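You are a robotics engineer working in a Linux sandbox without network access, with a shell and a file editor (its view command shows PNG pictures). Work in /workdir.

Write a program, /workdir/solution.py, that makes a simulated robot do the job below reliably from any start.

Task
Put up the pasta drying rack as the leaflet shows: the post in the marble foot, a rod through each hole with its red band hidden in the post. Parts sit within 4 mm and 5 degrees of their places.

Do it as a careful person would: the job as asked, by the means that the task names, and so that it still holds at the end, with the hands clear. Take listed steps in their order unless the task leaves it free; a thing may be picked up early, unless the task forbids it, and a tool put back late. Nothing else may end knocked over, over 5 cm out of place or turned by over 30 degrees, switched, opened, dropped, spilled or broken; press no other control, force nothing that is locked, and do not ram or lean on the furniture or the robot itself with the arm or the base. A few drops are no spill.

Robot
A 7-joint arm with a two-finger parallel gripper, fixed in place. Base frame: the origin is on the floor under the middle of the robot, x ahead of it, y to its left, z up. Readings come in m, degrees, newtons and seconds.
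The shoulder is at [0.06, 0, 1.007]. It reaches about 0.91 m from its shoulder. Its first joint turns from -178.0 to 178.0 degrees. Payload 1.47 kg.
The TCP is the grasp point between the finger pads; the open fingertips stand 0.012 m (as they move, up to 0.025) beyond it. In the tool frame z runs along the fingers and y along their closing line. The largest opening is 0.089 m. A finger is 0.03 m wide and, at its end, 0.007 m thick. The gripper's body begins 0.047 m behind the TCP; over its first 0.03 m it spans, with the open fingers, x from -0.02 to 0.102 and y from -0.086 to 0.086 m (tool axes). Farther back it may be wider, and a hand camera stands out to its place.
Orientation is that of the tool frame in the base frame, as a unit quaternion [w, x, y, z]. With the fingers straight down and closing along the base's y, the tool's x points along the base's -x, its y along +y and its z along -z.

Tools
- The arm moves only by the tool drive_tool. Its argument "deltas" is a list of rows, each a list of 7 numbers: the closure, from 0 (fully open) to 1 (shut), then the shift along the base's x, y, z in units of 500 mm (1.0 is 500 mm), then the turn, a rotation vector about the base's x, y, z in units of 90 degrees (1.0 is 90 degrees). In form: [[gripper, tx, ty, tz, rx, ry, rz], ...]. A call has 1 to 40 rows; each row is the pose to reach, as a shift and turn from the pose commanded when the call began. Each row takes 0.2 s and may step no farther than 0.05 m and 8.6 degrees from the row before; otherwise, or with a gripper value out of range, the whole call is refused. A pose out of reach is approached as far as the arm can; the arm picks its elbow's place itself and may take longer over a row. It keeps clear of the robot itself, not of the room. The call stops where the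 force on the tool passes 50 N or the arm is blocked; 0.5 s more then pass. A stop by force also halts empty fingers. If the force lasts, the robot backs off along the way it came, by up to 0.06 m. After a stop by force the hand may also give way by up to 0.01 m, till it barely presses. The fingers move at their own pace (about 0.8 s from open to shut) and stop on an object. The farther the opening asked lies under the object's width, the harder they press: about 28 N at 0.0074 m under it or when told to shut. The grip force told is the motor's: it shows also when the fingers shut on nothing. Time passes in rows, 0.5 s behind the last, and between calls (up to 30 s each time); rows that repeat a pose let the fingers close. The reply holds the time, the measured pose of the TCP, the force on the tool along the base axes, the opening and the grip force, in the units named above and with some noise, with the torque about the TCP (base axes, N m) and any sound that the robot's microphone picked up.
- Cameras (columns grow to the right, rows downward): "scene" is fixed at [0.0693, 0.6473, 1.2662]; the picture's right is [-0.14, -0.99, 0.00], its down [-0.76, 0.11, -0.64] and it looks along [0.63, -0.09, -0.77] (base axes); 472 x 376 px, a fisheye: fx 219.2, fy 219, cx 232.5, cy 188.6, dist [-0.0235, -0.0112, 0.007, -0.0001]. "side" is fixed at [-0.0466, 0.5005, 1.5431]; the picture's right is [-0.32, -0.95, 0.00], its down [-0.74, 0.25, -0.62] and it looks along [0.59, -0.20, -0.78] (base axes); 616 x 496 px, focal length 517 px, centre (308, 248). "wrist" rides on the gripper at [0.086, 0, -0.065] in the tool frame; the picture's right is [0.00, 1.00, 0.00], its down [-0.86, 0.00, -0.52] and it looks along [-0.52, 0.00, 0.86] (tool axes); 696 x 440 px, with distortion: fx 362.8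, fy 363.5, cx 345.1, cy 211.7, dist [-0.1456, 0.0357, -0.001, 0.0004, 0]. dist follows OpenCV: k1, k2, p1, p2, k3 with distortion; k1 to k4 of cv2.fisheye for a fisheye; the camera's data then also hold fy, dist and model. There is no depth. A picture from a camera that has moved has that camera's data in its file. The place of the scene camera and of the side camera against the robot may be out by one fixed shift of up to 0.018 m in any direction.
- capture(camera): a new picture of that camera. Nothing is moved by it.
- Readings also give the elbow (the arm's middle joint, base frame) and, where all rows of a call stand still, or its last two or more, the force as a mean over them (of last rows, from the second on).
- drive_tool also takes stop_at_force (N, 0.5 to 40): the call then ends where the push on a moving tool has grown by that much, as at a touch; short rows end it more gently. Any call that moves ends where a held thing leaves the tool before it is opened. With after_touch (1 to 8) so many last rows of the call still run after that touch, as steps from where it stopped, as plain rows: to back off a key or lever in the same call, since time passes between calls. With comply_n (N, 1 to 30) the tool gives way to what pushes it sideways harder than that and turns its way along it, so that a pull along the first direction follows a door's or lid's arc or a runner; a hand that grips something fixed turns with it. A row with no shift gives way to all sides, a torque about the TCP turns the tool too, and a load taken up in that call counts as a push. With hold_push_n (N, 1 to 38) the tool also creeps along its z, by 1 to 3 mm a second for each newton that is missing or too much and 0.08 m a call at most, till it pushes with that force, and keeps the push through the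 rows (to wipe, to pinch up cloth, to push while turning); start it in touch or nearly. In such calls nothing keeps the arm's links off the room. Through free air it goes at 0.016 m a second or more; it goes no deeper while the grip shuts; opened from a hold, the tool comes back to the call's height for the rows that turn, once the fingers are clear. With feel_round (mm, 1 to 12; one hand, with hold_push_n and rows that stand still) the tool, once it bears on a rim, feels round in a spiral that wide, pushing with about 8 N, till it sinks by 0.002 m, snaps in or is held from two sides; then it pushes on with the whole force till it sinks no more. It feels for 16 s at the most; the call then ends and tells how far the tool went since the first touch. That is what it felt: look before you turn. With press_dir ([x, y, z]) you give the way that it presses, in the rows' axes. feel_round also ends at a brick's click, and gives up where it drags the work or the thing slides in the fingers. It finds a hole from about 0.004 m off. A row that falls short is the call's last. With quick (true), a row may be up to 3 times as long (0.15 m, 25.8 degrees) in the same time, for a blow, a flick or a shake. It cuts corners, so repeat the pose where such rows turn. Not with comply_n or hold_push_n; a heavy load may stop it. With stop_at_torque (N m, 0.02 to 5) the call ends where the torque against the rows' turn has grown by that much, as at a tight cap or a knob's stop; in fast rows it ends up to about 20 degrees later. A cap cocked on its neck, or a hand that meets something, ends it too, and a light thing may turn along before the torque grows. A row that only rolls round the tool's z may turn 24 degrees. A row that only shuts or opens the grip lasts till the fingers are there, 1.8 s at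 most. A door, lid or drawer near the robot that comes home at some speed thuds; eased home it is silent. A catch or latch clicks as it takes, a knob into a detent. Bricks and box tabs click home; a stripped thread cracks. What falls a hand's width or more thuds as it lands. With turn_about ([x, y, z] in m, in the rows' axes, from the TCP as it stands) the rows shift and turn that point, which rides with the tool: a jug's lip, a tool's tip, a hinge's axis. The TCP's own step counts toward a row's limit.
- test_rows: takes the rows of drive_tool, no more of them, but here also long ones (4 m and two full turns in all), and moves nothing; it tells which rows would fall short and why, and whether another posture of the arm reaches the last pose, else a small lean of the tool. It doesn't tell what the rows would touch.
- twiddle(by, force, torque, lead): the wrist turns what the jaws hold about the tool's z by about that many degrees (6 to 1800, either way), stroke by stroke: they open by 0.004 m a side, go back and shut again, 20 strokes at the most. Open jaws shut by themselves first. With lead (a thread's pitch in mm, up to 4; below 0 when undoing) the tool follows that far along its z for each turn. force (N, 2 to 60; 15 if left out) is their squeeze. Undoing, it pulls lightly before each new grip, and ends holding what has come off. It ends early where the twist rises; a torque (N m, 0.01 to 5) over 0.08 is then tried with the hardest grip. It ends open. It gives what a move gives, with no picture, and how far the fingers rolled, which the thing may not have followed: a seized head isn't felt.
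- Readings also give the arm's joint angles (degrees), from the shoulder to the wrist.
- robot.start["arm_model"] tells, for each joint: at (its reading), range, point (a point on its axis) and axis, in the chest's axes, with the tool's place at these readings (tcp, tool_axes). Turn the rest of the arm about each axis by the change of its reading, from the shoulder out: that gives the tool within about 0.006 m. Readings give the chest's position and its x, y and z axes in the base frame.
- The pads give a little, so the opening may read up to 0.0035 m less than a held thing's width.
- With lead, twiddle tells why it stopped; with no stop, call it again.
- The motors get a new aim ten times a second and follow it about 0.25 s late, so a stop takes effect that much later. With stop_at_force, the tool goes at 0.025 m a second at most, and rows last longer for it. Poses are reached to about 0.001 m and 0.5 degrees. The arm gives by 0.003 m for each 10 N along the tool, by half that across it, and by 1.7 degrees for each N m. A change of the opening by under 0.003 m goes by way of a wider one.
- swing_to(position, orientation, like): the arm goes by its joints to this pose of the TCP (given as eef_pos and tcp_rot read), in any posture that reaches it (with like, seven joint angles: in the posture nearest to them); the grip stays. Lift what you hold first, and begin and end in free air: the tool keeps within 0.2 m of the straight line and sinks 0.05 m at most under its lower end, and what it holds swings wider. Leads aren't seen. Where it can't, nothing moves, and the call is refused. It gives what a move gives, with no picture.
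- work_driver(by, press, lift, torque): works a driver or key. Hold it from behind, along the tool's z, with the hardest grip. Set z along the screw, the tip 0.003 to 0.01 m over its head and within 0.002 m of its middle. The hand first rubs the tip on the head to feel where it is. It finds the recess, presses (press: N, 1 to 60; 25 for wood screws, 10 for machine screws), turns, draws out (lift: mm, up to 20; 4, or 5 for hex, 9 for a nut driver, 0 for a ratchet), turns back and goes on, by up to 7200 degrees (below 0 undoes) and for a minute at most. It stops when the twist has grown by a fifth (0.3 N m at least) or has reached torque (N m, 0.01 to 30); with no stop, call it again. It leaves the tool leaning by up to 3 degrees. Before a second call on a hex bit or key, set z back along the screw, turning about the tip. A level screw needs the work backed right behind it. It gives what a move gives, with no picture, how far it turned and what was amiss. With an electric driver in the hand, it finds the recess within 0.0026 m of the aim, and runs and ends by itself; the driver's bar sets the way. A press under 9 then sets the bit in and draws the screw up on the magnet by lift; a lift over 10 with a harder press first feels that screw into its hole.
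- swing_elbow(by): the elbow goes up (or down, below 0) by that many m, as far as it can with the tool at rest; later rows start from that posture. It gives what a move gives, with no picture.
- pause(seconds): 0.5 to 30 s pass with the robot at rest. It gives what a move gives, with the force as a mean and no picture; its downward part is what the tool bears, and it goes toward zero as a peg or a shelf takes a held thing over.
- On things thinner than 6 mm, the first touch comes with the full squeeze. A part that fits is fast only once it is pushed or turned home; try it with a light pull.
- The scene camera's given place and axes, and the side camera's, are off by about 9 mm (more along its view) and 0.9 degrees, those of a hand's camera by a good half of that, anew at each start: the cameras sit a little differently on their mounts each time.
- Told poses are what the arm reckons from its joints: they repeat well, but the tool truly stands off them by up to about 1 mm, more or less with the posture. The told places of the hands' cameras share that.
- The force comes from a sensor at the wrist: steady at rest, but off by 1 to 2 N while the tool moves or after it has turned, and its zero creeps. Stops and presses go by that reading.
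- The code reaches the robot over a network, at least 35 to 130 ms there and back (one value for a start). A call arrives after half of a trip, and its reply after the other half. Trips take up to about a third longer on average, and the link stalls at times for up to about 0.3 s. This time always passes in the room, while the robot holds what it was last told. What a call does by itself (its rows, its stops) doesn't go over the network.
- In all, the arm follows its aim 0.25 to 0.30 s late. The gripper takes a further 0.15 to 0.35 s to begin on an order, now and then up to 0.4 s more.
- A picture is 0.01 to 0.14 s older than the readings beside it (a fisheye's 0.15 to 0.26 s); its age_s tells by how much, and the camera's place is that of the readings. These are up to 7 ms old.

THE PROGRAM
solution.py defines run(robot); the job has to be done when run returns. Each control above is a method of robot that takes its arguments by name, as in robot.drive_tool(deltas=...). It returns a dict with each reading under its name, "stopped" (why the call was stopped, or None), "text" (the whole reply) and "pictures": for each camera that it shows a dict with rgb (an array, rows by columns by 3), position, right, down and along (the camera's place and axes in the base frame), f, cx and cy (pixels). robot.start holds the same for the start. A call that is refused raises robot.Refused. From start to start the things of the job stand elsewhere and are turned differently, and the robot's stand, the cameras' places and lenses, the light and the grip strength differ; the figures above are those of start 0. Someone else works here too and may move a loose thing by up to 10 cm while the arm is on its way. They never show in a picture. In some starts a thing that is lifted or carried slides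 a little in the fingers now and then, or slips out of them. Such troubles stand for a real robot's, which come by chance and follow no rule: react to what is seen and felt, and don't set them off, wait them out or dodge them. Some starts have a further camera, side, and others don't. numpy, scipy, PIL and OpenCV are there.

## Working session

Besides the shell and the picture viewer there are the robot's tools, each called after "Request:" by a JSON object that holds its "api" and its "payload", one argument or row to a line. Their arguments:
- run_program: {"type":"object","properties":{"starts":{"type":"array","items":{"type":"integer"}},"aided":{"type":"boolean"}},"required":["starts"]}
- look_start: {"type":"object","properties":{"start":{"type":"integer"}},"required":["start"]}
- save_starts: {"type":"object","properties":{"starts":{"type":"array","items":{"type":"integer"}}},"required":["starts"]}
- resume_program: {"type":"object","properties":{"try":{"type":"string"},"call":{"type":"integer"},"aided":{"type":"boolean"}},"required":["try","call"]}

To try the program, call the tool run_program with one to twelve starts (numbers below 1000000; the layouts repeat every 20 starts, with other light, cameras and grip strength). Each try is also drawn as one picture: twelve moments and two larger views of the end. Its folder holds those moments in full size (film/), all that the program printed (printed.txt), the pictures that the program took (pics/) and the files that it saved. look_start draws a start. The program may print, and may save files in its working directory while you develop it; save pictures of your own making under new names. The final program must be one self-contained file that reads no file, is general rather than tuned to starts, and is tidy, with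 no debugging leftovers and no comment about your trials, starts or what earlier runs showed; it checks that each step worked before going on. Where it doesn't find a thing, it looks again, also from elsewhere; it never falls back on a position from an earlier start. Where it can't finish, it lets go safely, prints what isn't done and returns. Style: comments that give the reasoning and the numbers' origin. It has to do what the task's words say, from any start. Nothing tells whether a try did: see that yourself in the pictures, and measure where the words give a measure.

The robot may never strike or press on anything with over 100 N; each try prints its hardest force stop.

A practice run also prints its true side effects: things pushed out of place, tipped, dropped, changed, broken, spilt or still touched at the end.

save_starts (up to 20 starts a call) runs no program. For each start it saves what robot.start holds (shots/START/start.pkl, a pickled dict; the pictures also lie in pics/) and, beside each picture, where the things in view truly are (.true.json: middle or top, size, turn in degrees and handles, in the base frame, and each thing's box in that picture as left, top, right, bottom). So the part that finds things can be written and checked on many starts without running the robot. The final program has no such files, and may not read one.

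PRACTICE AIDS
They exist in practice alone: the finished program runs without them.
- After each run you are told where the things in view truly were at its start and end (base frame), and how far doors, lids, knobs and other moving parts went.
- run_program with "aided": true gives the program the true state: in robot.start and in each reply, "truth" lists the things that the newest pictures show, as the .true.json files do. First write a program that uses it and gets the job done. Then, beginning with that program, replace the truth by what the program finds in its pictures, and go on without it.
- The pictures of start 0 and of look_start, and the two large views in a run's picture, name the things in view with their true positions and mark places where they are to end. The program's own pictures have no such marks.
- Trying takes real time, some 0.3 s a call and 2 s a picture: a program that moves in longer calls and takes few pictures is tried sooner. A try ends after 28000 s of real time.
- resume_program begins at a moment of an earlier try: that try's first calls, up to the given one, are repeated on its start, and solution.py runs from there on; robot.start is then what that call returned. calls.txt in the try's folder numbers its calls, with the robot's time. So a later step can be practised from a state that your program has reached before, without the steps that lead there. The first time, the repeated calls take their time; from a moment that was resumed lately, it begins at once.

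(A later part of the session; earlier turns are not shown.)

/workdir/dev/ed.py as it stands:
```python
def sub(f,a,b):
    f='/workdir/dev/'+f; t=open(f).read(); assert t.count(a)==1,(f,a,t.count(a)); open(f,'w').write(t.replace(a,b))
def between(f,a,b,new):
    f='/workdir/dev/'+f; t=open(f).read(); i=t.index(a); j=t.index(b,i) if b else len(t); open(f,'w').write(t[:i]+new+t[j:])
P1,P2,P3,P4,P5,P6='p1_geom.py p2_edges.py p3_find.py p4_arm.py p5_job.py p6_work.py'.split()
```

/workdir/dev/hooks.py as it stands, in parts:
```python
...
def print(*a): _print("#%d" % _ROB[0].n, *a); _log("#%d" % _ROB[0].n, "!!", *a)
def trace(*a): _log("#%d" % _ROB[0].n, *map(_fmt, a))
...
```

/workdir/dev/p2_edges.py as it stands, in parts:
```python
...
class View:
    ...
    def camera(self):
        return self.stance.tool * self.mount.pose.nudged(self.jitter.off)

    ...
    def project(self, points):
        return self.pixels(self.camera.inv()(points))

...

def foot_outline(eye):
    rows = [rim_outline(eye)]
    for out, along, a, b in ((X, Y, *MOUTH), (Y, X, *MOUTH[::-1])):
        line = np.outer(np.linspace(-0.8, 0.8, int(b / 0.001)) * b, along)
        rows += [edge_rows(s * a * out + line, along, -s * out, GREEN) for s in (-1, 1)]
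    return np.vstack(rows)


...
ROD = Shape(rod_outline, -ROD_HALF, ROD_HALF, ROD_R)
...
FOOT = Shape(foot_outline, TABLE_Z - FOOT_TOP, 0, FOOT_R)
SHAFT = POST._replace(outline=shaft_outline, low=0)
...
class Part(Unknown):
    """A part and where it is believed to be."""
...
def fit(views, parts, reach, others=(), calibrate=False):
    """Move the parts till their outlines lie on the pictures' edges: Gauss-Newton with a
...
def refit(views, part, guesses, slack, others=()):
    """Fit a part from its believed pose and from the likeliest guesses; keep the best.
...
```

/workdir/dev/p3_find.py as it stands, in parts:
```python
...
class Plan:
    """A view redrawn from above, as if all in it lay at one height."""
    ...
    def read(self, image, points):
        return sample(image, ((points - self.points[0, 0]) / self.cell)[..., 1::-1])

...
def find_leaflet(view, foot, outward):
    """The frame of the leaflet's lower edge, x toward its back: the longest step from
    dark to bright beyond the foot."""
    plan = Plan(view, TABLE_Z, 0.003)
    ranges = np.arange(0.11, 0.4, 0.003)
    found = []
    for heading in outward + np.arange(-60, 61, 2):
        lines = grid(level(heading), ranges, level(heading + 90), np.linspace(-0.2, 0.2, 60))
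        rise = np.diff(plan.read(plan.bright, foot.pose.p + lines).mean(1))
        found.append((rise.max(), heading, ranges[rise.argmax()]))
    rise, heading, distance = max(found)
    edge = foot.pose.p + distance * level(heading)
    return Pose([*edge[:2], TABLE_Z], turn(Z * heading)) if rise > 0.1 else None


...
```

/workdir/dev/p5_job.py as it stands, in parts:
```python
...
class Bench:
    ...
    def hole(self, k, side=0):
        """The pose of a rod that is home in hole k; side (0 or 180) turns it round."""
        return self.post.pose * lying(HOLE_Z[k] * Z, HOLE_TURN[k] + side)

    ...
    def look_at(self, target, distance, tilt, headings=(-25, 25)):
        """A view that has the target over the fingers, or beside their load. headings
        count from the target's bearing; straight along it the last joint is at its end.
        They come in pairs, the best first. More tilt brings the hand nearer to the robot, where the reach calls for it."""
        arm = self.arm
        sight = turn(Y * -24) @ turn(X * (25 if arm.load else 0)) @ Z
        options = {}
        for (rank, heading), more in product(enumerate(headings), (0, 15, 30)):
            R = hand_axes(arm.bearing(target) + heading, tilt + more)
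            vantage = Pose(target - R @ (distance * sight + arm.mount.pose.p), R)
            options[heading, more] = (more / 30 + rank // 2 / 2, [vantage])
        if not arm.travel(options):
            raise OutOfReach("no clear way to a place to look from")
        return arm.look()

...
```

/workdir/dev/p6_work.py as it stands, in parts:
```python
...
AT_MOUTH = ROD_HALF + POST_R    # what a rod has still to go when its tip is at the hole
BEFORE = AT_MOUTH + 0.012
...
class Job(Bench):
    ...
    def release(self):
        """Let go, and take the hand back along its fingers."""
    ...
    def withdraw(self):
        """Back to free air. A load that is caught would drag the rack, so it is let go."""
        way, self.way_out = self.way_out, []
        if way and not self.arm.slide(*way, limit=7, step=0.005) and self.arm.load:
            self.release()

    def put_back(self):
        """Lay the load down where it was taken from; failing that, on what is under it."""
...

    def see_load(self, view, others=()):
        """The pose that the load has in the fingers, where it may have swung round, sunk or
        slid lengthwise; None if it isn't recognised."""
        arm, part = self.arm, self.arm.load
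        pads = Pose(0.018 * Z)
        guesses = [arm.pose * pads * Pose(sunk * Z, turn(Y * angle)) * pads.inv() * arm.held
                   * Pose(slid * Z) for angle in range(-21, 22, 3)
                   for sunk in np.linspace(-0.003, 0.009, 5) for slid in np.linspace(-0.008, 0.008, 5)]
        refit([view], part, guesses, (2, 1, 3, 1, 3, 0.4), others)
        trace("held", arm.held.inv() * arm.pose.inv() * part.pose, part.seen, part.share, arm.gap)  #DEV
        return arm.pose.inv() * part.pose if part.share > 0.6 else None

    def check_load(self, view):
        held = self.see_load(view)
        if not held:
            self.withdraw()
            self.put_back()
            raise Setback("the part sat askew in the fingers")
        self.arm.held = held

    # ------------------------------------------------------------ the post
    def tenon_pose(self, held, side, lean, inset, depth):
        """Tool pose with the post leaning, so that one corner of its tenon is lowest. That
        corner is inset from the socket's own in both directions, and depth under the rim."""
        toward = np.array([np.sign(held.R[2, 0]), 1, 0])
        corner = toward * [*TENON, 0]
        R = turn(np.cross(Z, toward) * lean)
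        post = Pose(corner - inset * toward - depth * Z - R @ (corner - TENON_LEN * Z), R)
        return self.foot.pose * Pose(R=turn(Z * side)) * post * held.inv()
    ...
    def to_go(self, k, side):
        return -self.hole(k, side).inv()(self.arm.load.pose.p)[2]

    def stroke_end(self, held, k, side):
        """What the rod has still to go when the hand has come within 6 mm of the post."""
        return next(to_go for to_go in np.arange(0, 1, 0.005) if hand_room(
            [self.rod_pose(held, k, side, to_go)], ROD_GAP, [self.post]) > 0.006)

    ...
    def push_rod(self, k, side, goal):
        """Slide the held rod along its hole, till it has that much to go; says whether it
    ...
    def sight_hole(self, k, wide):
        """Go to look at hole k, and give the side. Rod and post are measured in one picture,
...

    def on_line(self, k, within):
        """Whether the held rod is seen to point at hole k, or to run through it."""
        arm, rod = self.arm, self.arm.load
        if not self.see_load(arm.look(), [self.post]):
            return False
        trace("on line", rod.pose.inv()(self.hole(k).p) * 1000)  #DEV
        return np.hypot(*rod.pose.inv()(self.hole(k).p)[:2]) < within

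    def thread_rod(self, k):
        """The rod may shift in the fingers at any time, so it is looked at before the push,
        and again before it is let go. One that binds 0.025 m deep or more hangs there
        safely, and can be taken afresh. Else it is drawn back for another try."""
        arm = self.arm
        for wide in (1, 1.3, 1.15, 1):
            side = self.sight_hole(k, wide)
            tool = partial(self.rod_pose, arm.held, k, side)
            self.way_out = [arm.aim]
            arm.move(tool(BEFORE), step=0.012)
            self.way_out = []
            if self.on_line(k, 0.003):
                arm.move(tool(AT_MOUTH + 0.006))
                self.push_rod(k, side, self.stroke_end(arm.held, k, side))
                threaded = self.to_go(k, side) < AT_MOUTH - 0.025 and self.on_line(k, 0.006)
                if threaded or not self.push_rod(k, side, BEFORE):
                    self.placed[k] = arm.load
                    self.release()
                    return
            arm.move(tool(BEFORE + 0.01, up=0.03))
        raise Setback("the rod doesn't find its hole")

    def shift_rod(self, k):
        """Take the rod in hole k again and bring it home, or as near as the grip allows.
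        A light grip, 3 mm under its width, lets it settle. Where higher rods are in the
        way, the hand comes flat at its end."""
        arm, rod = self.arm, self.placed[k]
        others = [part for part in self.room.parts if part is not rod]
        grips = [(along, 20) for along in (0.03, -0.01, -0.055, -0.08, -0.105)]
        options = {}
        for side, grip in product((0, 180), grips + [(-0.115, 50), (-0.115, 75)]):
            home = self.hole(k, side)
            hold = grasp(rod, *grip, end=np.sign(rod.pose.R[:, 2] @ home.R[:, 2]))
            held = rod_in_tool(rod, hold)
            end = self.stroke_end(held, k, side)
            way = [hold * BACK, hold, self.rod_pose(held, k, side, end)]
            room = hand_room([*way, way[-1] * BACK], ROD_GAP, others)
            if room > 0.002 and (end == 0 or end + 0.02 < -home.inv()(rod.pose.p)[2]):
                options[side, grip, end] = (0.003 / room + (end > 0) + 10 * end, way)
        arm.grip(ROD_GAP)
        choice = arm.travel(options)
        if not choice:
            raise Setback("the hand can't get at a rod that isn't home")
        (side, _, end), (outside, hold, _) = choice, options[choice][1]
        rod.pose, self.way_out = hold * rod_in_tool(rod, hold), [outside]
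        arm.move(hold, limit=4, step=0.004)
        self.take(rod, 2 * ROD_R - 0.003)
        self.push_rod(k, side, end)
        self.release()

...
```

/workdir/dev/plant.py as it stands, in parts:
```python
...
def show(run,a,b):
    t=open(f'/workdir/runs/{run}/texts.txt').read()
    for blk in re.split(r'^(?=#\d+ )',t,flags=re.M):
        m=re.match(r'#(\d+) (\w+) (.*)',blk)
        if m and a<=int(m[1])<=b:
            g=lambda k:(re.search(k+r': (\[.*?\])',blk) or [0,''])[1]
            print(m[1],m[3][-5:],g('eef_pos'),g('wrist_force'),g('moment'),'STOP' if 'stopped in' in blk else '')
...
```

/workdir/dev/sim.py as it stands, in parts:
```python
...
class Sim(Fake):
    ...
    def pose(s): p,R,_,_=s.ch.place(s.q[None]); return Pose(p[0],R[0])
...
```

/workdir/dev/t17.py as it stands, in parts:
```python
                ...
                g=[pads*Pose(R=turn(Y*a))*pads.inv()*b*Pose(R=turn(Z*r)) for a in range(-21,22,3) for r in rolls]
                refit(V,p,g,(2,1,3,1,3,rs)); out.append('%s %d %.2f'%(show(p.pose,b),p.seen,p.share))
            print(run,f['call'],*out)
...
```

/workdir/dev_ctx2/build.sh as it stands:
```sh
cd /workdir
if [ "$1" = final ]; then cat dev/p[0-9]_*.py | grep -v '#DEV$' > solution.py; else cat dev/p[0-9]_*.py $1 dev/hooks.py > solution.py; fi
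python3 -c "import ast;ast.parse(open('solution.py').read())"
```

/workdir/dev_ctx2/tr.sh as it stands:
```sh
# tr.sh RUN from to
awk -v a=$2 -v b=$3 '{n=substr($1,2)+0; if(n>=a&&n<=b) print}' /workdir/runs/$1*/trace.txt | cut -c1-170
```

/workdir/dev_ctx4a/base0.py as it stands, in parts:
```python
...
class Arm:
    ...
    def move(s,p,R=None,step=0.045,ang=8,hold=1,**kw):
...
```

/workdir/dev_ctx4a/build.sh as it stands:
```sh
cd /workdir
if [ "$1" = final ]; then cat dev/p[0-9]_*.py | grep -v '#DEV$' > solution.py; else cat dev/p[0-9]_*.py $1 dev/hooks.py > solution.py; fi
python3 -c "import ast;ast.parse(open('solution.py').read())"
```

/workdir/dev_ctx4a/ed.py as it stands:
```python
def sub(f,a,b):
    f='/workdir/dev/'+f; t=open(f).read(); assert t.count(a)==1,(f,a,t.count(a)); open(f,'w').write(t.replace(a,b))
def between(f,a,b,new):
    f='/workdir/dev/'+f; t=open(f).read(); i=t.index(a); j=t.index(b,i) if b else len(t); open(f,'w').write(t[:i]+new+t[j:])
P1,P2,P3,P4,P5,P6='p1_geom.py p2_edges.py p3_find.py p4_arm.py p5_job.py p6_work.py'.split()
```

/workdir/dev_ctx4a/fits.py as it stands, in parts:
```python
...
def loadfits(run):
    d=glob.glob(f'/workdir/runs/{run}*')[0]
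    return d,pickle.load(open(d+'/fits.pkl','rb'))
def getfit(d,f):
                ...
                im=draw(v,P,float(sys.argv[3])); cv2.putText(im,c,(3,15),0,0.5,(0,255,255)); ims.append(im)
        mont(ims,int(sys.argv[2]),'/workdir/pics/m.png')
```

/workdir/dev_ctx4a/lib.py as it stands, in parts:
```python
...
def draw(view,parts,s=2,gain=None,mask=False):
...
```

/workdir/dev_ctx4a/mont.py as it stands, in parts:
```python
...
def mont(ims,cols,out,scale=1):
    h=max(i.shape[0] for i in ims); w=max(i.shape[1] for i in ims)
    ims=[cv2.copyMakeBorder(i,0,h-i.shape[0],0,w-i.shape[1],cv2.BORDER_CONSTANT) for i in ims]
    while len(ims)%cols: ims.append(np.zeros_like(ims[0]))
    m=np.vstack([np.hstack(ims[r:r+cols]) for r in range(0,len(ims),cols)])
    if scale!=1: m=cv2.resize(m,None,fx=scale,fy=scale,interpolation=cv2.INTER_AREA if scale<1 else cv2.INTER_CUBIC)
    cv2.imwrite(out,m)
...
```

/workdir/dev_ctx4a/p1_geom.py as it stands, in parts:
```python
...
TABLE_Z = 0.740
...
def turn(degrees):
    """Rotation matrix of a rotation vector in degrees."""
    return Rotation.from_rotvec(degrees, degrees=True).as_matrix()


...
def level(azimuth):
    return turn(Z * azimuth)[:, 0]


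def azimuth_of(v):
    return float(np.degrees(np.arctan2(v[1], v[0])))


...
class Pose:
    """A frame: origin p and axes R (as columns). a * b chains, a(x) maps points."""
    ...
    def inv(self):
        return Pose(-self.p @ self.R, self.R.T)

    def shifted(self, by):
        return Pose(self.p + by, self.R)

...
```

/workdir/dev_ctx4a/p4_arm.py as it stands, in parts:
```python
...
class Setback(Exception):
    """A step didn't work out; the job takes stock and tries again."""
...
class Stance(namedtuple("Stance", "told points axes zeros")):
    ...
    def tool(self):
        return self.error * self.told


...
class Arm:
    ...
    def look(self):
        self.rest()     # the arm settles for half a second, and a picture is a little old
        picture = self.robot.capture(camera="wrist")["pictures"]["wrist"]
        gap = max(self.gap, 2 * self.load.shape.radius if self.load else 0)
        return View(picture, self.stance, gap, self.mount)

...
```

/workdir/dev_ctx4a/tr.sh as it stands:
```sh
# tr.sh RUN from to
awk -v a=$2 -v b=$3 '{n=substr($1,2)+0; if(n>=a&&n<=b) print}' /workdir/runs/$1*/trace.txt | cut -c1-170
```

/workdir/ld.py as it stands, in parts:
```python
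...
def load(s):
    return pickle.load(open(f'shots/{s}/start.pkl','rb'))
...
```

```bash
cd /workdir; cat > /tmp/e.py <<'EOF'
from ed import *
between(P6,"    def see_load(self","    # ------------------------------------------------------------ the post",'''    def see_load(self, view, others=()):
        """Fit the load, which may have swung round the pads, sunk or slid lengthwise. Gives
        the share of its outline that agrees."""
        arm, part = self.arm, self.arm.load
        pads = Pose(0.018 * Z)
        slips = product(range(-21, 22, 3), np.linspace(-0.003, 0.009, 5),
                        np.linspace(-0.008, 0.008, 5))
        guesses = [arm.pose * pads * Pose(sunk * Z, turn(Y * angle)) * pads.inv() * arm.held
                   * Pose(slid * Z) for angle, sunk, slid in slips]
        # Seen along its axis a rod has no flanks, and would fit anything.
        guesses = [pose for pose in guesses if np.hypot(*pose.inv()(view.camera.p)[:2]) > 0.02]
        refit([view], part, guesses, (2, 1, 3, 1, 3, 0.4), others)
        trace("held", arm.held.inv() * arm.pose.inv() * part.pose, part.seen, part.share, arm.gap)  #DEV
        return part.share

    def check_load(self, view):
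        arm = self.arm
        if self.see_load(view) < 0.6:
            self.withdraw()
            self.put_back()
            raise Setback("the part sat askew in the fingers")
        arm.held = arm.pose.inv() * arm.load.pose

''')
between(P6,"    def on_line(self","    def thread_rod",'''    def on_line(self, k, within, share):
        """Whether the held rod is seen to point at hole k, or to run through it."""
        arm = self.arm
        recognised = self.see_load(arm.look(), [self.post]) > share
        trace("on line", arm.load.pose.inv()(self.hole(k).p) * 1000)  #DEV
        return recognised and np.hypot(*arm.load.pose.inv()(self.hole(k).p)[:2]) < within

''')
sub(P6,"if self.on_line(k, 0.003):","if self.on_line(k, 0.003, 0.6):")
sub(P6,'''                threaded = self.to_go(k, side) < AT_MOUTH - 0.025 and self.on_line(k, 0.006)
''','''                # Only a short piece shows now, wood against wood: less agreement has to do.
                threaded = self.to_go(k, side) < AT_MOUTH - 0.025 and self.on_line(k, 0.006, 0.4)
''')
EOF
cd dev; PYTHONPATH=. python3 /tmp/e.py; cd ..
cat > dev/t19.py <<'EOF'
# after-stroke fits with the filtered guesses; and chance agreement when the belief is wrong
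from fits import *
import os
for run in sys.argv[1:]:
    d,F=loadfits(run)
    L=open(d+'/trace.txt').read().splitlines()
    T={int(l.split()[0][1:]):l for l in L if ' held <' in l}
    after={int(l.split()[0][1:]) for l in L if 'on line' in l and abs(float(l.split()[-1][:-1]))<120}
    post=None
    for i,f in enumerate(F):
        if f['parts'][0][0]=='shaft_outline': post=Part(SHAFT,Pose(*f['parts'][0][1]))
        if len(f['parts'])==7 and f['call'] in after and f['parts'][0][0]=='rod_outline':
            V,P=getfit(d,f); b=P[0].prior; tool=V[0].stance.tool; pads=Pose(0.018*Z)
            out=[]
            for wrong in (0,8,-8,30):
                held=pads*Pose(R=turn(Y*wrong))*pads.inv()*tool.inv()*b
                p=Part(ROD,tool*held)
                g=[tool*pads*Pose(s*Z,turn(Y*a))*pads.inv()*held*Pose(by*Z) for a in range(-21,22,3) for s in (-0.003,0,0.003,0.006,0.009) for by in (-0.008,-0.004,0,0.004,0.008)]
                g=[x for x in g if np.hypot(*x.inv()(V[0].camera.p)[:2])>0.02]
                refit(V,p,g,(2,1,3,1,3,0.4),[post])
                out.append('%5.1f %2d %.2f'%(1000*np.hypot(*p.pose.inv()((tool*held).p)[:2]),p.seen,p.share))
            print(run,f['call'],' | '.join(out))
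EOF
PYTHONPATH=dev python3 dev/t19.py 013; sh dev/tr.sh 013 405 440
```

```text
#405 post <-0.2 -0.7 -0.1 | -0.01 0.10 0.06> [463.3 407.3 772.5] 70 0.9286
#405    sits 5 [-1.082 0.5627 0.9453] 0.3709 61 0.7869
#405 costs [0.3814 1.392 1.574 1.367 1.881 2.858]
#405 travel [-0.05 20 0 1] 0.83 [-6 16 18 127 15 20 134] 2
#409 rod <0.6 -1.5 -0.2 | -0.14 0.03 -0.00> 0.7587 68 1
#412 travel [180 0.4] 0.13 [16 13 -5 85 21 78 96] 1
#416 held <0.3 -0.3 -0.9 | -0.03 -0.09 0.00> 51 0.9216 0.0118
#416 post <0.6 -0.6 0.1 | 0.06 0.06 -0.42> [462.8 406.7 772.7] 111 0.8378
#419 held <0.0 0.0 -0.1 | 0.01 -0.04 -0.00> 50 0.92 0.0118
#419 on line [0.2385 -0.3333 160.7]
#422 pushed 6 <2.4 -0.0 -0.1 | -0.01 -2.98 0.07> [2.2 0.6 -0.8]
#425 held <-0.2 0.3 -0.9 | -0.13 0.65 0.00> 18 0.9 0.0118
#425 on line [-2.167 -0.9566 2.417]
#427 travel [-59.86 0] 0.38 [82 7 -18 85 -17 83 -100] 2
#431 post <-0.5 -1.0 -0.5 | -0.03 0.13 -0.20> [463.4 407.8 772.1] 64 0.8594
#431    sits 6 [-0.4689 0.5119 11.15] -0.0124 65 0.8769
#431 travel [180 [-0.105 20] 0] 0.52 [29 -7 -4 111 18 68 109] 1
#435 pushed 6 <0.9 -0.3 -0.0 | 0.34 -2.91 -0.12> [-0.1 0.2 0.2]
#438 travel [-24.64 0] 0.43 [52 -14 3 111 -11 66 -140] 1Traceback (most recent call last):
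  File "/workdir/dev/t19.py", line 2, in <module>
    from fits import *
  File "/workdir/dev/fits.py", line 2, in <module>
    from lib import *
  File "/workdir/dev/lib.py", line 3, in <module>
    from mont import mont
  File "/workdir/dev/mont.py", line 1, in <module>
    import sys,cv2,numpy as np
ModuleNotFoundError: No module named 'cv2'
```

```bash
cd /workdir; python3 dev/t19.py 013
```

```text
013 97   0.3 17 0.65 |   9.7 18 0.70 |   1.3 17 0.70 |   1.3 14 0.50
013 122   0.0 18 0.70 |   7.8 24 0.67 |   9.8 18 0.70 |   9.9 23 0.52
013 176   0.4 18 0.65 |  10.5 18 0.65 |  10.1 23 0.65 |   4.6 13 0.55
013 293   0.4 17 0.60 |  10.0 16 0.60 |   3.3 17 0.65 |   1.1 19 0.50
013 325   0.5 19 0.65 |   1.3 24 0.67 |  10.1 17 0.60 |   4.6 13 0.55
013 350   0.5 18 0.70 |   7.8 18 0.65 |   9.9 18 0.70 |   2.4 13 0.55
013 389   0.1 17 0.80 |   9.2 18 0.85 |   3.4 18 0.85 |   9.8 19 0.70
013 425   0.3 18 0.90 |  11.2 19 0.95 |   5.9 18 0.90 |  10.9 23 0.78
013 462   0.2 17 0.85 |   9.2 17 0.85 |   7.6 18 0.85 |  12.6 19 0.75
```

```bash
cd /workdir; cat dev/t16.py; grep -h survey runs/01[123]*/trace.txt | cut -c1-200
```

```text
# rerun find_foot / find_post on all recorded views where they were tried
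from fits import *
import os
which=sys.argv[1]
for run in sys.argv[2:]:
    d,F=loadfits(run); done=set()
    for f in F:
        n=f['views'][0][0]
        if len(f['views'])>1 or n in done: continue
        if which=='foot' and f['parts'][0][0]=='rim_outline':
            done.add(n); V,_=getfit(d,f); r=find_foot(V[0])
            print(run,f['call'],r and (r.shape.outline.__name__,r.pose.p,r.seen,round(r.share,2)))
        if which=='post' and f['parts'][0][0]=='post_outline' and len(f['parts'])==8:
            done.add(n); V,_=getfit(d,f); r=find_post(V[0])
            print(run,f['call'],r and (r.pose(0.117*Z),r.seen,round(r.share,2)))
#7 survey <546.5 418.7 758.7 | -0.00 0.00 45.66> <671.2 551.2 740.0 | 0.00 0.00 46.71> 8 [0.7604 0.1326 0.7482]
#100 survey <535.4 407.0 771.9 | -0.00 0.00 44.93> <671.2 551.2 740.0 | 0.00 0.00 46.71> 8 [0.7519 0.1163 0.757]
#7 survey <459.0 17.6 773.0 | 0.00 0.00 0.31> <628.2 1.4 740.0 | 0.00 0.00 -5.45> 8 [0.4079 -0.3368 0.7583]
#7 survey <509.9 7.6 757.0 | 0.00 0.00 -0.12> <656.1 -21.0 740.0 | 0.00 0.00 -11.07> 8 [0.4325 -0.3422 0.7509]
#312 survey <514.2 10.4 772.0 | -0.00 0.00 -0.00> <656.1 -21.0 740.0 | 0.00 0.00 -11.07> 2 [0.5157 0.0114 0.8889]
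#13 survey <518.7 -190.3 767.3 | 0.00 0.00 -0.17> <673.7 -186.4 740.0 | 0.00 0.00 1.46> 8 [0.4638 -0.5453 0.7563]
#7 survey <541.5 405.5 760.0 | -0.00 0.00 45.34> <647.0 523.1 740.0 | 0.00 0.00 48.11> 8 [0.7569 0.1174 0.7503]
#317 survey <535.6 406.1 772.0 | -0.00 -0.00 0.00> <647.0 523.1 740.0 | 0.00 0.00 48.11> 1 [0.5355 0.4073 0.8888]
#377 survey <534.5 408.0 772.0 | -0.00 -0.00 -0.00> <647.0 523.1 740.0 | 0.00 0.00 48.11> 1 [0.5352 0.4078 0.8892]
#10 survey <466.1 -43.5 775.7 | -0.00 0.00 -0.06> <663.0 -37.0 740.0 | 0.00 0.00 1.90> 8 [0.4106 -0.4004 0.7602]
#7 survey <524.5 -189.3 772.6 | 0.00 0.00 0.86> <703.5 -189.9 740.0 | 0.00 0.00 -0.18> 8 [0.4714 -0.5501 0.7601]
#364 survey <515.3 -190.4 771.8 | -0.00 0.00 0.23> <703.5 -189.9 740.0 | 0.00 0.00 -0.18> 0 [0.5154 -0.1903 0.879]
#7 survey <463.7 407.7 783.5 | -0.00 -0.00 45.79> <562.2 507.2 740.0 | 0.00 0.00 45.27> 8 [0.6921 0.1119 0.7623]
#336 survey <463.7 406.8 771.8 | -0.00 0.00 44.91> <562.2 507.2 740.0 | 0.00 0.00 45.27> 0 [0.4642 0.407 0.8701]
#7 survey <389.3 414.5 776.3 | 0.00 -0.00 45.39> <484.3 504.7 740.0 | 0.00 0.00 43.55> 8 [0.6037 0.124 0.7559]
#7 survey <458.7 476.5 765.5 | -0.00 0.00 45.40> <596.1 576.6 740.0 | 0.00 0.00 36.08> 8 [0.6793 0.1811 0.7547]
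#329 survey <463.6 477.5 771.8 | -0.00 0.00 44.92> <596.1 576.6 740.0 | 0.00 0.00 36.08> 0 [0.4636 0.4779 0.8883]
#7 survey <511.2 -46.1 762.6 | -0.00 0.00 0.58> <645.3 -74.2 740.0 | 0.00 0.00 -11.83> 8 [0.4475 -0.3868 0.776]
#7 survey <470.3 414.5 775.7 | -0.00 -0.00 45.51> <605.0 541.3 740.0 | 0.00 0.00 43.29> 8 [0.6846 0.126 0.7617]
#42 survey <463.1 407.3 771.9 | -0.00 0.00 44.40> <605.0 541.3 740.0 | 0.00 0.00 43.29> 8 [0.6568 0.2619 0.7773]
#96 survey <463.9 406.2 771.9 | -0.00 0.00 45.18> <605.0 541.3 740.0 | 0.00 0.00 43.29> 8 [0.6579 0.2619 0.7774]
#138 survey <464.3 406.9 771.9 | -0.00 0.00 44.73> <605.0 541.3 740.0 | 0.00 0.00 43.29> 8 [0.661 0.261 0.7748]
#181 survey <463.5 406.8 771.9 | -0.00 0.00 45.14> <605.0 541.3 740.0 | 0.00 0.00 43.29> 8 [0.659 0.264 0.776]
#236 survey <463.1 407.3 771.9 | 0.00 0.00 44.85> <605.0 541.3 740.0 | 0.00 0.00 43.29> 8 [0.6515 0.2669 0.765]
#7 survey <494.0 307.5 756.8 | -0.00 0.00 45.72> <604.5 455.9 740.0 | 0.00 0.00 53.34> 8 [0.7071 0.0145 0.7499]
#7 survey <424.6 372.0 764.6 | -0.00 0.00 45.61> <554.1 504.1 740.0 | 0.00 0.00 45.57> 8 [0.6419 0.0814 0.7588]
#7 survey <539.2 333.7 766.9 | -0.00 0.00 44.66> <672.4 448.8 740.0 | 0.00 0.00 40.85> 8 [0.7529 0.0408 0.7531]
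#318 survey <534.6 335.7 771.8 | -0.00 0.00 44.94> <672.4 448.8 740.0 | 0.00 0.00 40.85> 2 [0.5348 0.3361 0.8864]
#356 survey <534.6 335.7 771.8 | -0.00 0.00 44.94> <672.4 448.8 740.0 | 0.00 0.00 40.85> 2 [0.5346 0.3359 0.8563]
#7 survey <473.0 -91.3 765.2 | 0.00 -0.00 0.18> <640.1 -122.1 740.0 | 0.00 0.00 -10.46> 8 [0.4165 -0.4498 0.7547]
#7 survey <465.3 -34.3 763.8 | 0.00 0.00 -0.86> <626.3 -36.6 740.0 | 0.00 0.00 -0.85> 8 [0.4115 -0.3897 0.7516]
#333 survey <465.2 -39.1 771.8 | 0.00 0.00 -0.14> <626.3 -36.6 740.0 | 0.00 0.00 -0.85> 1 [0.4649 -0.0393 0.9062]
#405 survey <465.2 -39.1 771.8 | 0.00 0.00 -0.14> <626.3 -36.6 740.0 | 0.00 0.00 -0.85> 1 [0.4475 -0.0252 10.99]
#13 survey <563.0 379.3 768.1 | 0.00 0.00 45.71> <689.9 468.3 740.0 | 0.00 0.00 35.03> 8 [0.7793 0.0836 0.7512]
#157 survey <569.8 372.1 771.8 | -0.00 0.00 45.25> <689.9 468.3 740.0 | 0.00 0.00 35.03> 6 [0.5696 0.3719 0.8894]
#244 survey <569.8 372.1 771.8 | -0.00 0.00 45.25> <689.9 468.3 740.0 | 0.00 0.00 35.03> 5 [0.5695 0.3723 0.8894]
#273 survey <569.8 372.1 771.8 | -0.00 0.00 45.25> <689.9 468.3 740.0 | 0.00 0.00 35.03> 5 [0.5696 0.3717 0.8892]
#435 survey <569.8 372.1 771.8 | -0.00 0.00 45.25> <689.9 468.3 740.0 | 0.00 0.00 35.03> 1 [0.5698 0.3722 0.8674]
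#7 survey <461.1 419.6 779.0 | 0.00 -0.00 46.04> <670.1 383.9 740.0 | 0.00 0.00 -9.71> 8 [0.6517 0.2705 0.7846]
```

```bash
cd /workdir; ls shots | tr '\n' ' '; ls shots/2 shots/2/pics; python3 - <<'EOF'
import json,glob
for s in (2,8,16,18,6):
    for f in sorted(glob.glob(f'/workdir/shots/{s}/pics/*.true.json'))[:1]:
        t=json.load(open(f)); print(s,f); print(str(t)[:700])
EOF
cat > dev/t20.py <<'EOF'
# leaflet finder on first survey views
from fits import *
ims=[]
for run in sys.argv[1:]:
    d,F=loadfits(run)
    f=[f for f in F if f['parts'][0][0]=='foot_outline'][0]
    V,P=getfit(d,f); v=V[0]; foot=P[0]
    out=azimuth_of(foot.pose.p-[0.06,0,0])
    L=find_leaflet(v,foot,out)
    print(run,round(azimuth_of(foot.pose.R[:,0]),1),L and (round(azimuth_of(L.R[:,0]),1),round(float(np.linalg.norm((L.p-foot.pose.p)[:2])),3)))
    im=draw(v,[foot],0.7)
    if L:
        for u in v.project(L(np.outer(np.linspace(-.2,.2,30),Y))): cv2.circle(im,tuple(np.int32(u*0.7).tolist()),1,(0,255,0),-1)
    cv2.putText(im,run,(3,15),0,0.5,(0,255,255)); ims.append(im)
mont(ims,3,'/workdir/pics/m.png')
EOF
python3 dev/t20.py 011_start21 011_start22 012_start26 012_start28 012_start31 012_start35 012_start38 013 011_start20
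```

```text
0 1 10 11 12 13 14 15 16 17 18 19 2 3 4 5 6 7 8 9 shots/2:
pics
start.pkl

shots/2/pics:
000_scene.json
000_scene.png
000_scene.true.json
000_side.json
000_side.png
000_side.true.json
000_wrist.json
000_wrist.png
000_wrist.true.json
2 /workdir/shots/2/pics/000_scene.true.json
{'time_s': 0.0, 'things': [{'name': 'rack post', 'centre': [0.462, -0.345, 0.758], 'size': [0.036, 0.036, 0.282], 'yaw': -90.0, 'tilt': 90, 'foot_top_z': [0.735, 0.781], 'box': [200, 79, 254, 91]}, {'name': 'drying rod', 'centre': [0.48, 0.304, 0.758], 'size': [0.012, 0.012, 0.26], 'yaw': -115.0, 'tilt': 90, 'foot_top_z': [0.751, 0.765], 'box': [159, 167, 211, 207]}, {'name': 'drying rod', 'centre': [0.461, 0.263, 0.758], 'size': [0.012, 0.012, 0.26], 'yaw': -115.0, 'tilt': 90, 'foot_top_z': [0.751, 0.765], 'box': [166, 159, 219, 198]}, {'name': 'drying rod', 'centre': [0.441, 0.222, 0.758], 'size': [0.012, 0.012, 0.26], 'yaw': -115.0, 'tilt': 90, 'foot_top_z': [0.751, 0.765], 'box': [173, 1
8 /workdir/shots/8/pics/000_scene.true.json
{'time_s': 0.0, 'things': [{'name': 'rack post', 'centre': [0.462, -0.395, 0.758], 'size': [0.036, 0.036, 0.282], 'yaw': -90.0, 'tilt': 90, 'foot_top_z': [0.735, 0.781], 'box': [291, 276, 357, 314]}, {'name': 'drying rod', 'centre': [0.41, 0.246, 0.758], 'size': [0.012, 0.012, 0.26], 'yaw': -96.0, 'tilt': 90, 'foot_top_z': [0.751, 0.765], 'box': [207, 374, 297, 428]}, {'name': 'drying rod', 'centre': [0.405, 0.202, 0.758], 'size': [0.012, 0.012, 0.26], 'yaw': -96.0, 'tilt': 90, 'foot_top_z': [0.751, 0.765], 'box': [220, 360, 326, 428]}, {'name': 'drying rod', 'centre': [0.4, 0.157, 0.758], 'size': [0.012, 0.012, 0.26], 'yaw': -96.0, 'tilt': 90, 'foot_top_z': [0.751, 0.765], 'box': [232, 351,
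16 /workdir/shots/16/pics/000_scene.true.json
{'time_s': 0.0, 'things': [{'name': 'rack post', 'centre': [0.412, -0.395, 0.758], 'size': [0.036, 0.036, 0.282], 'yaw': -90.0, 'tilt': 90, 'foot_top_z': [0.735, 0.781], 'box': [92, 137, 143, 158]}, {'name': 'drying rod', 'centre': [0.375, 0.259, 0.758], 'size': [0.012, 0.012, 0.26], 'yaw': -68.0, 'tilt': 90, 'foot_top_z': [0.751, 0.765], 'box': [85, 248, 159, 308]}, {'name': 'drying rod', 'centre': [0.392, 0.217, 0.758], 'size': [0.012, 0.012, 0.26], 'yaw': -68.0, 'tilt': 90, 'foot_top_z': [0.751, 0.765], 'box': [82, 239, 153, 297]}, {'name': 'drying rod', 'centre': [0.409, 0.175, 0.758], 'size': [0.012, 0.012, 0.26], 'yaw': -68.0, 'tilt': 90, 'foot_top_z': [0.751, 0.765], 'box': [80, 231, 
18 /workdir/shots/18/pics/000_scene.true.json
{'time_s': 0.0, 'things': [{'name': 'rack post', 'centre': [0.783, 0.082, 0.758], 'size': [0.036, 0.036, 0.282], 'yaw': -45.0, 'tilt': 90, 'foot_top_z': [0.735, 0.781], 'box': [22, 247, 77, 342]}, {'name': 'drying rod', 'centre': [0.271, 0.513, 0.758], 'size': [0.012, 0.012, 0.26], 'yaw': -18.0, 'tilt': 90, 'foot_top_z': [0.751, 0.765], 'box': [193, 233, 248, 300]}, {'name': 'drying rod', 'centre': [0.314, 0.5, 0.758], 'size': [0.012, 0.012, 0.26], 'yaw': -18.0, 'tilt': 90, 'foot_top_z': [0.751, 0.765], 'box': [181, 240, 235, 309]}, {'name': 'drying rod', 'centre': [0.357, 0.486, 0.758], 'size': [0.012, 0.012, 0.26], 'yaw': -18.0, 'tilt': 90, 'foot_top_z': [0.751, 0.765], 'box': [169, 248, 2
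6 /workdir/shots/6/pics/000_scene.true.json
{'time_s': 0.0, 'things': [{'name': 'rack post', 'centre': [0.677, 0.189, 0.758], 'size': [0.036, 0.036, 0.282], 'yaw': -45.0, 'tilt': 90, 'foot_top_z': [0.735, 0.781], 'box': [379, 185, 432, 264]}, {'name': 'drying rod', 'centre': [0.214, 0.658, 0.758], 'size': [0.012, 0.012, 0.26], 'yaw': -32.0, 'tilt': 90, 'foot_top_z': [0.751, 0.765], 'box': [197, 223, 239, 315]}, {'name': 'drying rod', 'centre': [0.252, 0.634, 0.758], 'size': [0.012, 0.012, 0.26], 'yaw': -32.0, 'tilt': 90, 'foot_top_z': [0.751, 0.765], 'box': [212, 218, 261, 307]}, {'name': 'drying rod', 'centre': [0.29, 0.61, 0.758], 'size': [0.012, 0.012, 0.26], 'yaw': -32.0, 'tilt': 90, 'foot_top_z': [0.751, 0.765], 'box': [227, 212,
011_start21 0.3 (-5.5, 0.17)
011_start22 -0.1 (-11.0, 0.149)
012_start26 45.4 (36.1, 0.167)
012_start28 0.6 (-11.8, 0.14)
012_start31 45.7 (53.3, 0.185)
012_start35 0.2 (-10.5, 0.17)
012_start38 45.7 (35.0, 0.161)
013 46.0 (-11.7, 0.215)
011_start20 45.7 (46.7, 0.182)
```

View /workdir/pics/m.png

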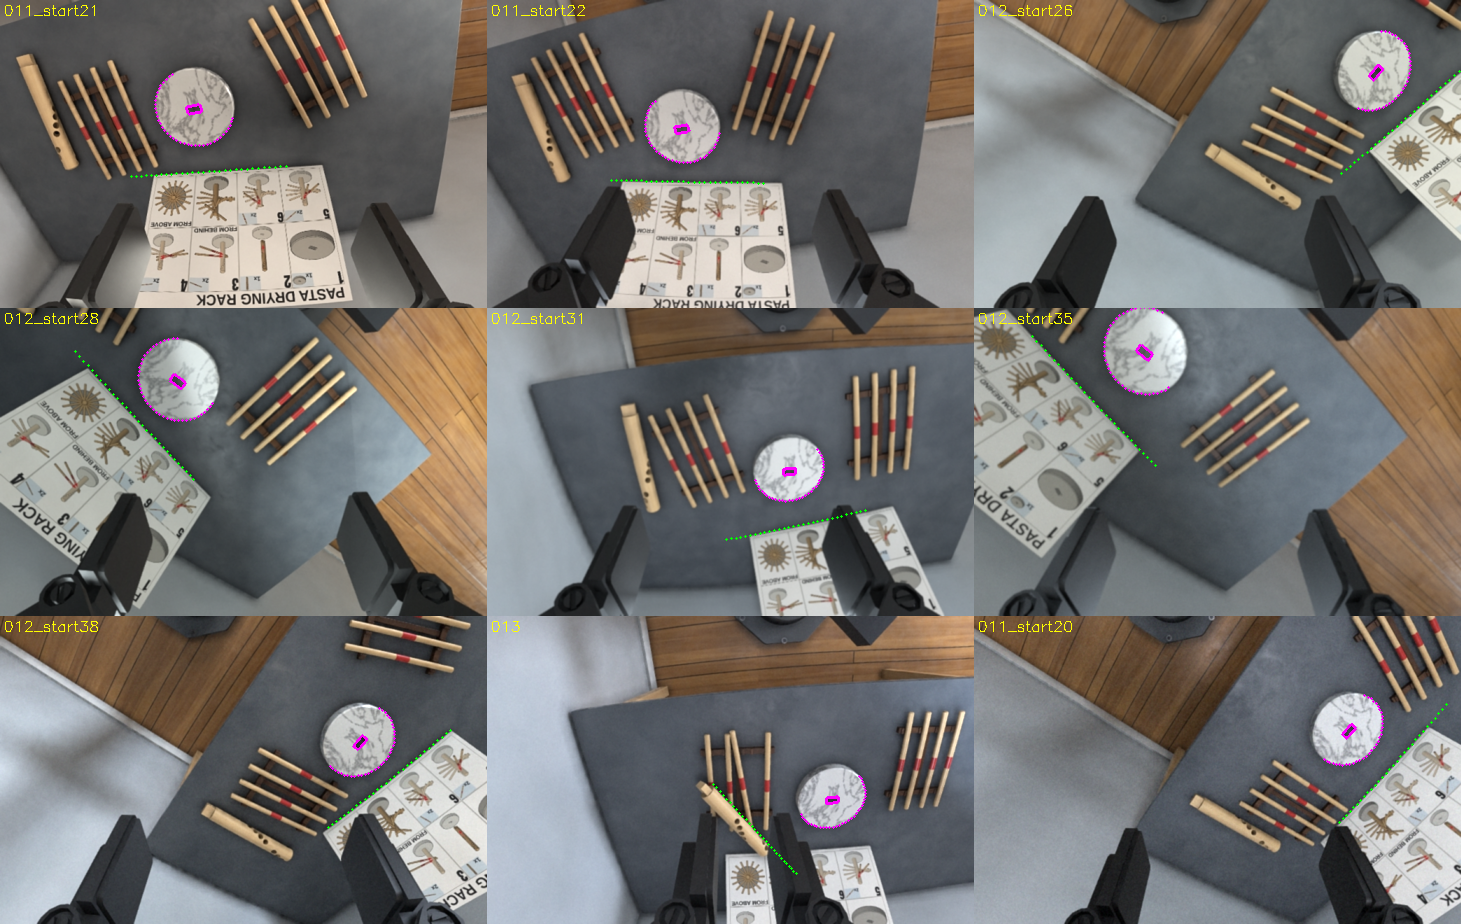

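```bash
cd /workdir; cat > /tmp/e.py <<'EOF'
from ed import *
sub(P3,'''    dark to bright beyond the foot."""
    plan = Plan(view, TABLE_Z, 0.003)
''','''    dark to bright beyond the foot, wood aside."""
    plan = Plan(view, TABLE_Z, 0.003)
    paper = np.where(plan.wood > 0.55, 0, plan.bright)
''')
sub(P3,"rise = np.diff(plan.read(plan.bright, foot.pose.p + lines).mean(1))","rise = np.diff(plan.read(paper, foot.pose.p + lines).mean(1))")
between(P6,"    def thread_rod","    def shift_rod",'''    def thread_rod(self, k):
        """The rod may shift in the fingers at any time, so it is looked at before the push,
        and again before it is let go. One that binds 0.025 m deep or more hangs there
        safely, and can be taken afresh. Else it is drawn back for another try."""
        arm, doubted = self.arm, False
        for wide in (1, 1.3, 1.15, 1):
            side = self.sight_hole(k, wide)
            tool = partial(self.rod_pose, arm.held, k, side)
            self.way_out = [arm.aim]
            arm.move(tool(BEFORE), step=0.012)
            self.way_out = []
            if self.on_line(k, 0.003, 0.6):
                arm.move(tool(AT_MOUTH + 0.006))
                self.push_rod(k, side, self.stroke_end(arm.held, k, side))
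                threaded = self.to_go(k, side) < AT_MOUTH - 0.025
                # Only a short piece shows now, wood against wood. So less agreement has to
                # do, and the look may overrule the feel only once.
                if threaded and not doubted and not self.on_line(k, 0.006, 0.5):
                    threaded, doubted = False, True
                if threaded or not self.push_rod(k, side, BEFORE):
                    self.placed[k] = arm.load
                    self.release()
                    return
            arm.move(tool(BEFORE + 0.01, up=0.03))
        raise Setback("the rod doesn't find its hole")

''')
EOF
cd dev; PYTHONPATH=.:$PYTHONPATH python3 /tmp/e.py; cd ..
python3 dev/t20.py 011_start21 011_start22 012_start26 012_start28 012_start31 012_start35 012_start38 013 011_start20 011_start27 011_start29 011_start32 012_start23 012_start24 012_start25 012_start33 012_start34 012_start36
cat > dev/t21.py <<'EOF'
# is the foot checkable in the look before planting?
from fits import *
import os
ims=[]
for run in sys.argv[1:]:
    d,F=loadfits(run)
    L=open(d+'/trace.txt').read().splitlines()
    c=[int(l.split()[0][1:]) for l in L if ' held <' in l][0]
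    foot=[f for f in F if f['call']<c and f['parts'][0][0]=='foot_outline'][-1]
    fp=Pose(*foot['parts'][0][1])
    V,P=getfit(d,[f for f in F if f['call']==c][-1])
    out=[]
    for sh in (0,0.01,0.03,0.08):
      for near in (None,):
        r=Part(FOOT._replace(outline=partial(rim_outline,near=near)),fp.shifted(sh*level(70)),(1,1,0.3,.01,.01,.01)); fit(V,[r],6,P)
        out.append('%s %d %.2f'%(show(r.pose,r.prior)[:2],r.seen,r.share))
    r=Part(FOOT,fp,(1,1,0.3,.01,.01,1)); fit(V,[r],6,P)
    print(run,c,' | '.join(out),'FOOT',show(r.pose,r.prior),r.seen,round(r.share,2))
    im=draw(V[0],[Part(FOOT,fp),*P],0.7); cv2.putText(im,run,(3,15),0,0.5,(0,255,255)); ims.append(im)
mont(ims,3,'/workdir/pics/m.png')
EOF
python3 dev/t21.py 011_start21 011_start22 012_start26 012_start28 012_start31 012_start35 012_start38 012_start25 011_start27
```

```text
011_start21 0.3 (-5.5, 0.17)
011_start22 -0.1 (-11.0, 0.149)
012_start26 45.4 (36.1, 0.167)
012_start28 0.6 (-11.8, 0.14)
012_start31 45.7 (53.3, 0.185)
012_start35 0.2 (-10.5, 0.17)
012_start38 45.7 (35.0, 0.161)
013 46.0 (42.3, 0.191)
011_start20 45.7 (46.7, 0.182)
011_start27 -0.2 (1.5, 0.155)
011_start29 45.3 (50.1, 0.152)
011_start32 -0.1 (1.9, 0.197)
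012_start23 0.9 (-2.2, 0.182)
012_start24 45.8 (45.3, 0.14)
012_start25 45.4 (43.5, 0.14)
012_start33 45.6 (45.6, 0.185)
012_start34 44.7 (40.9, 0.176)
012_start36 -0.9 (-0.8, 0.155)
011_start21 38 [0. 0.] 0 0.00 | [0. 0.] 0 0.00 | [0. 0.] 0 0.00 | [0. 0.] 0 0.00 FOOT [0. 0. 0. 0. 0. 0.] 0 0.0
011_start22 38 [0. 0.] 0 0.00 | [0. 0.] 0 0.00 | [0. 0.] 0 0.00 | [0. 0.] 0 0.00 FOOT [0. 0. 0. 0. 0. 0.] 0 0.0
012_start26 38 [0. 0.] 0 0.00 | [0. 0.] 0 0.00 | [0. 0.] 0 0.00 | [0. 0.] 0 0.00 FOOT [0. 0. 0. 0. 0. 0.] 0 0.0
012_start28 38 [0. 0.] 0 0.00 | [0. 0.] 0 0.00 | [0. 0.] 0 0.00 | [0. 0.] 0 0.00 FOOT [0. 0. 0. 0. 0. 0.] 0 0.0
012_start31 37 [0. 0.] 0 0.00 | [0. 0.] 0 0.00 | [0. 0.] 0 0.00 | [0. 0.] 0 0.00 FOOT [0. 0. 0. 0. 0. 0.] 0 0.0
012_start35 37 [0. 0.] 0 0.00 | [0. 0.] 0 0.00 | [0. 0.] 0 0.00 | [0. 0.] 0 0.00 FOOT [0. 0. 0. 0. 0. 0.] 0 0.0
012_start38 44 [0. 0.] 0 0.00 | [0. 0.] 0 0.00 | [0. 0.] 0 0.00 | [0. 0.] 0 0.00 FOOT [0. 0. 0. 0. 0. 0.] 0 0.0
012_start25 38 [0. 0.] 0 0.00 | [0. 0.] 0 0.00 | [ 0.36 -0.25] 5 0.05 | [-0.07 -0.24] 14 0.10 FOOT [0. 0. 0. 0. 0. 0.] 0 0.0
011_start27 44 [0. 0.] 0 0.00 | [0. 0.] 0 0.00 | [0. 0.] 0 0.00 | [0. 0.] 0 0.00 FOOT [0. 0. 0. 0. 0. 0.] 0 0.0
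```

View /workdir/pics/m.png

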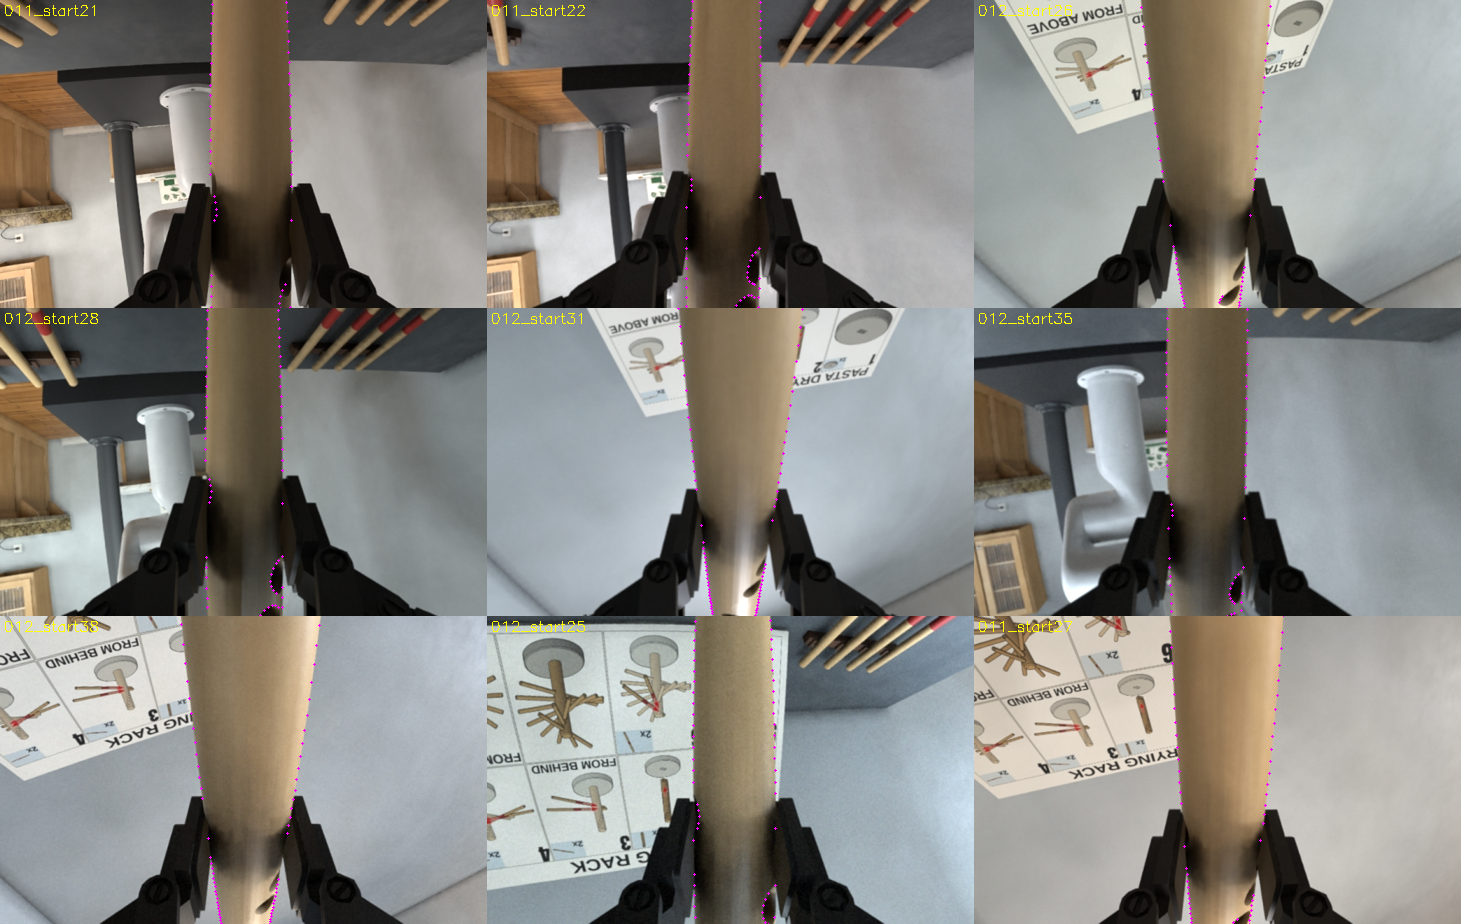

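```bash
cd /workdir; cat > /tmp/e.py <<'EOF'
from ed import *
sub(P5,'''        They come in pairs, the best first. More tilt brings the hand nearer to the robot, where the reach calls for it."""''','''        They come in pairs, the best first. More tilt brings the hand nearer to the robot,
        where the reach calls for it."""''')
EOF
cd dev; PYTHONPATH=.:$PYTHONPATH python3 /tmp/e.py; cd ..; sh dev/build.sh; timeout 300 python3 dev/sim.py -j 2 | grep -v ^left | uniq | tail -8
```

```text
== start 2 8 rods The rack is up.
   calls 304 deg 5581 {1: 37, 'max': 1.51, 2: 14, 3: 1} cpu 72
```

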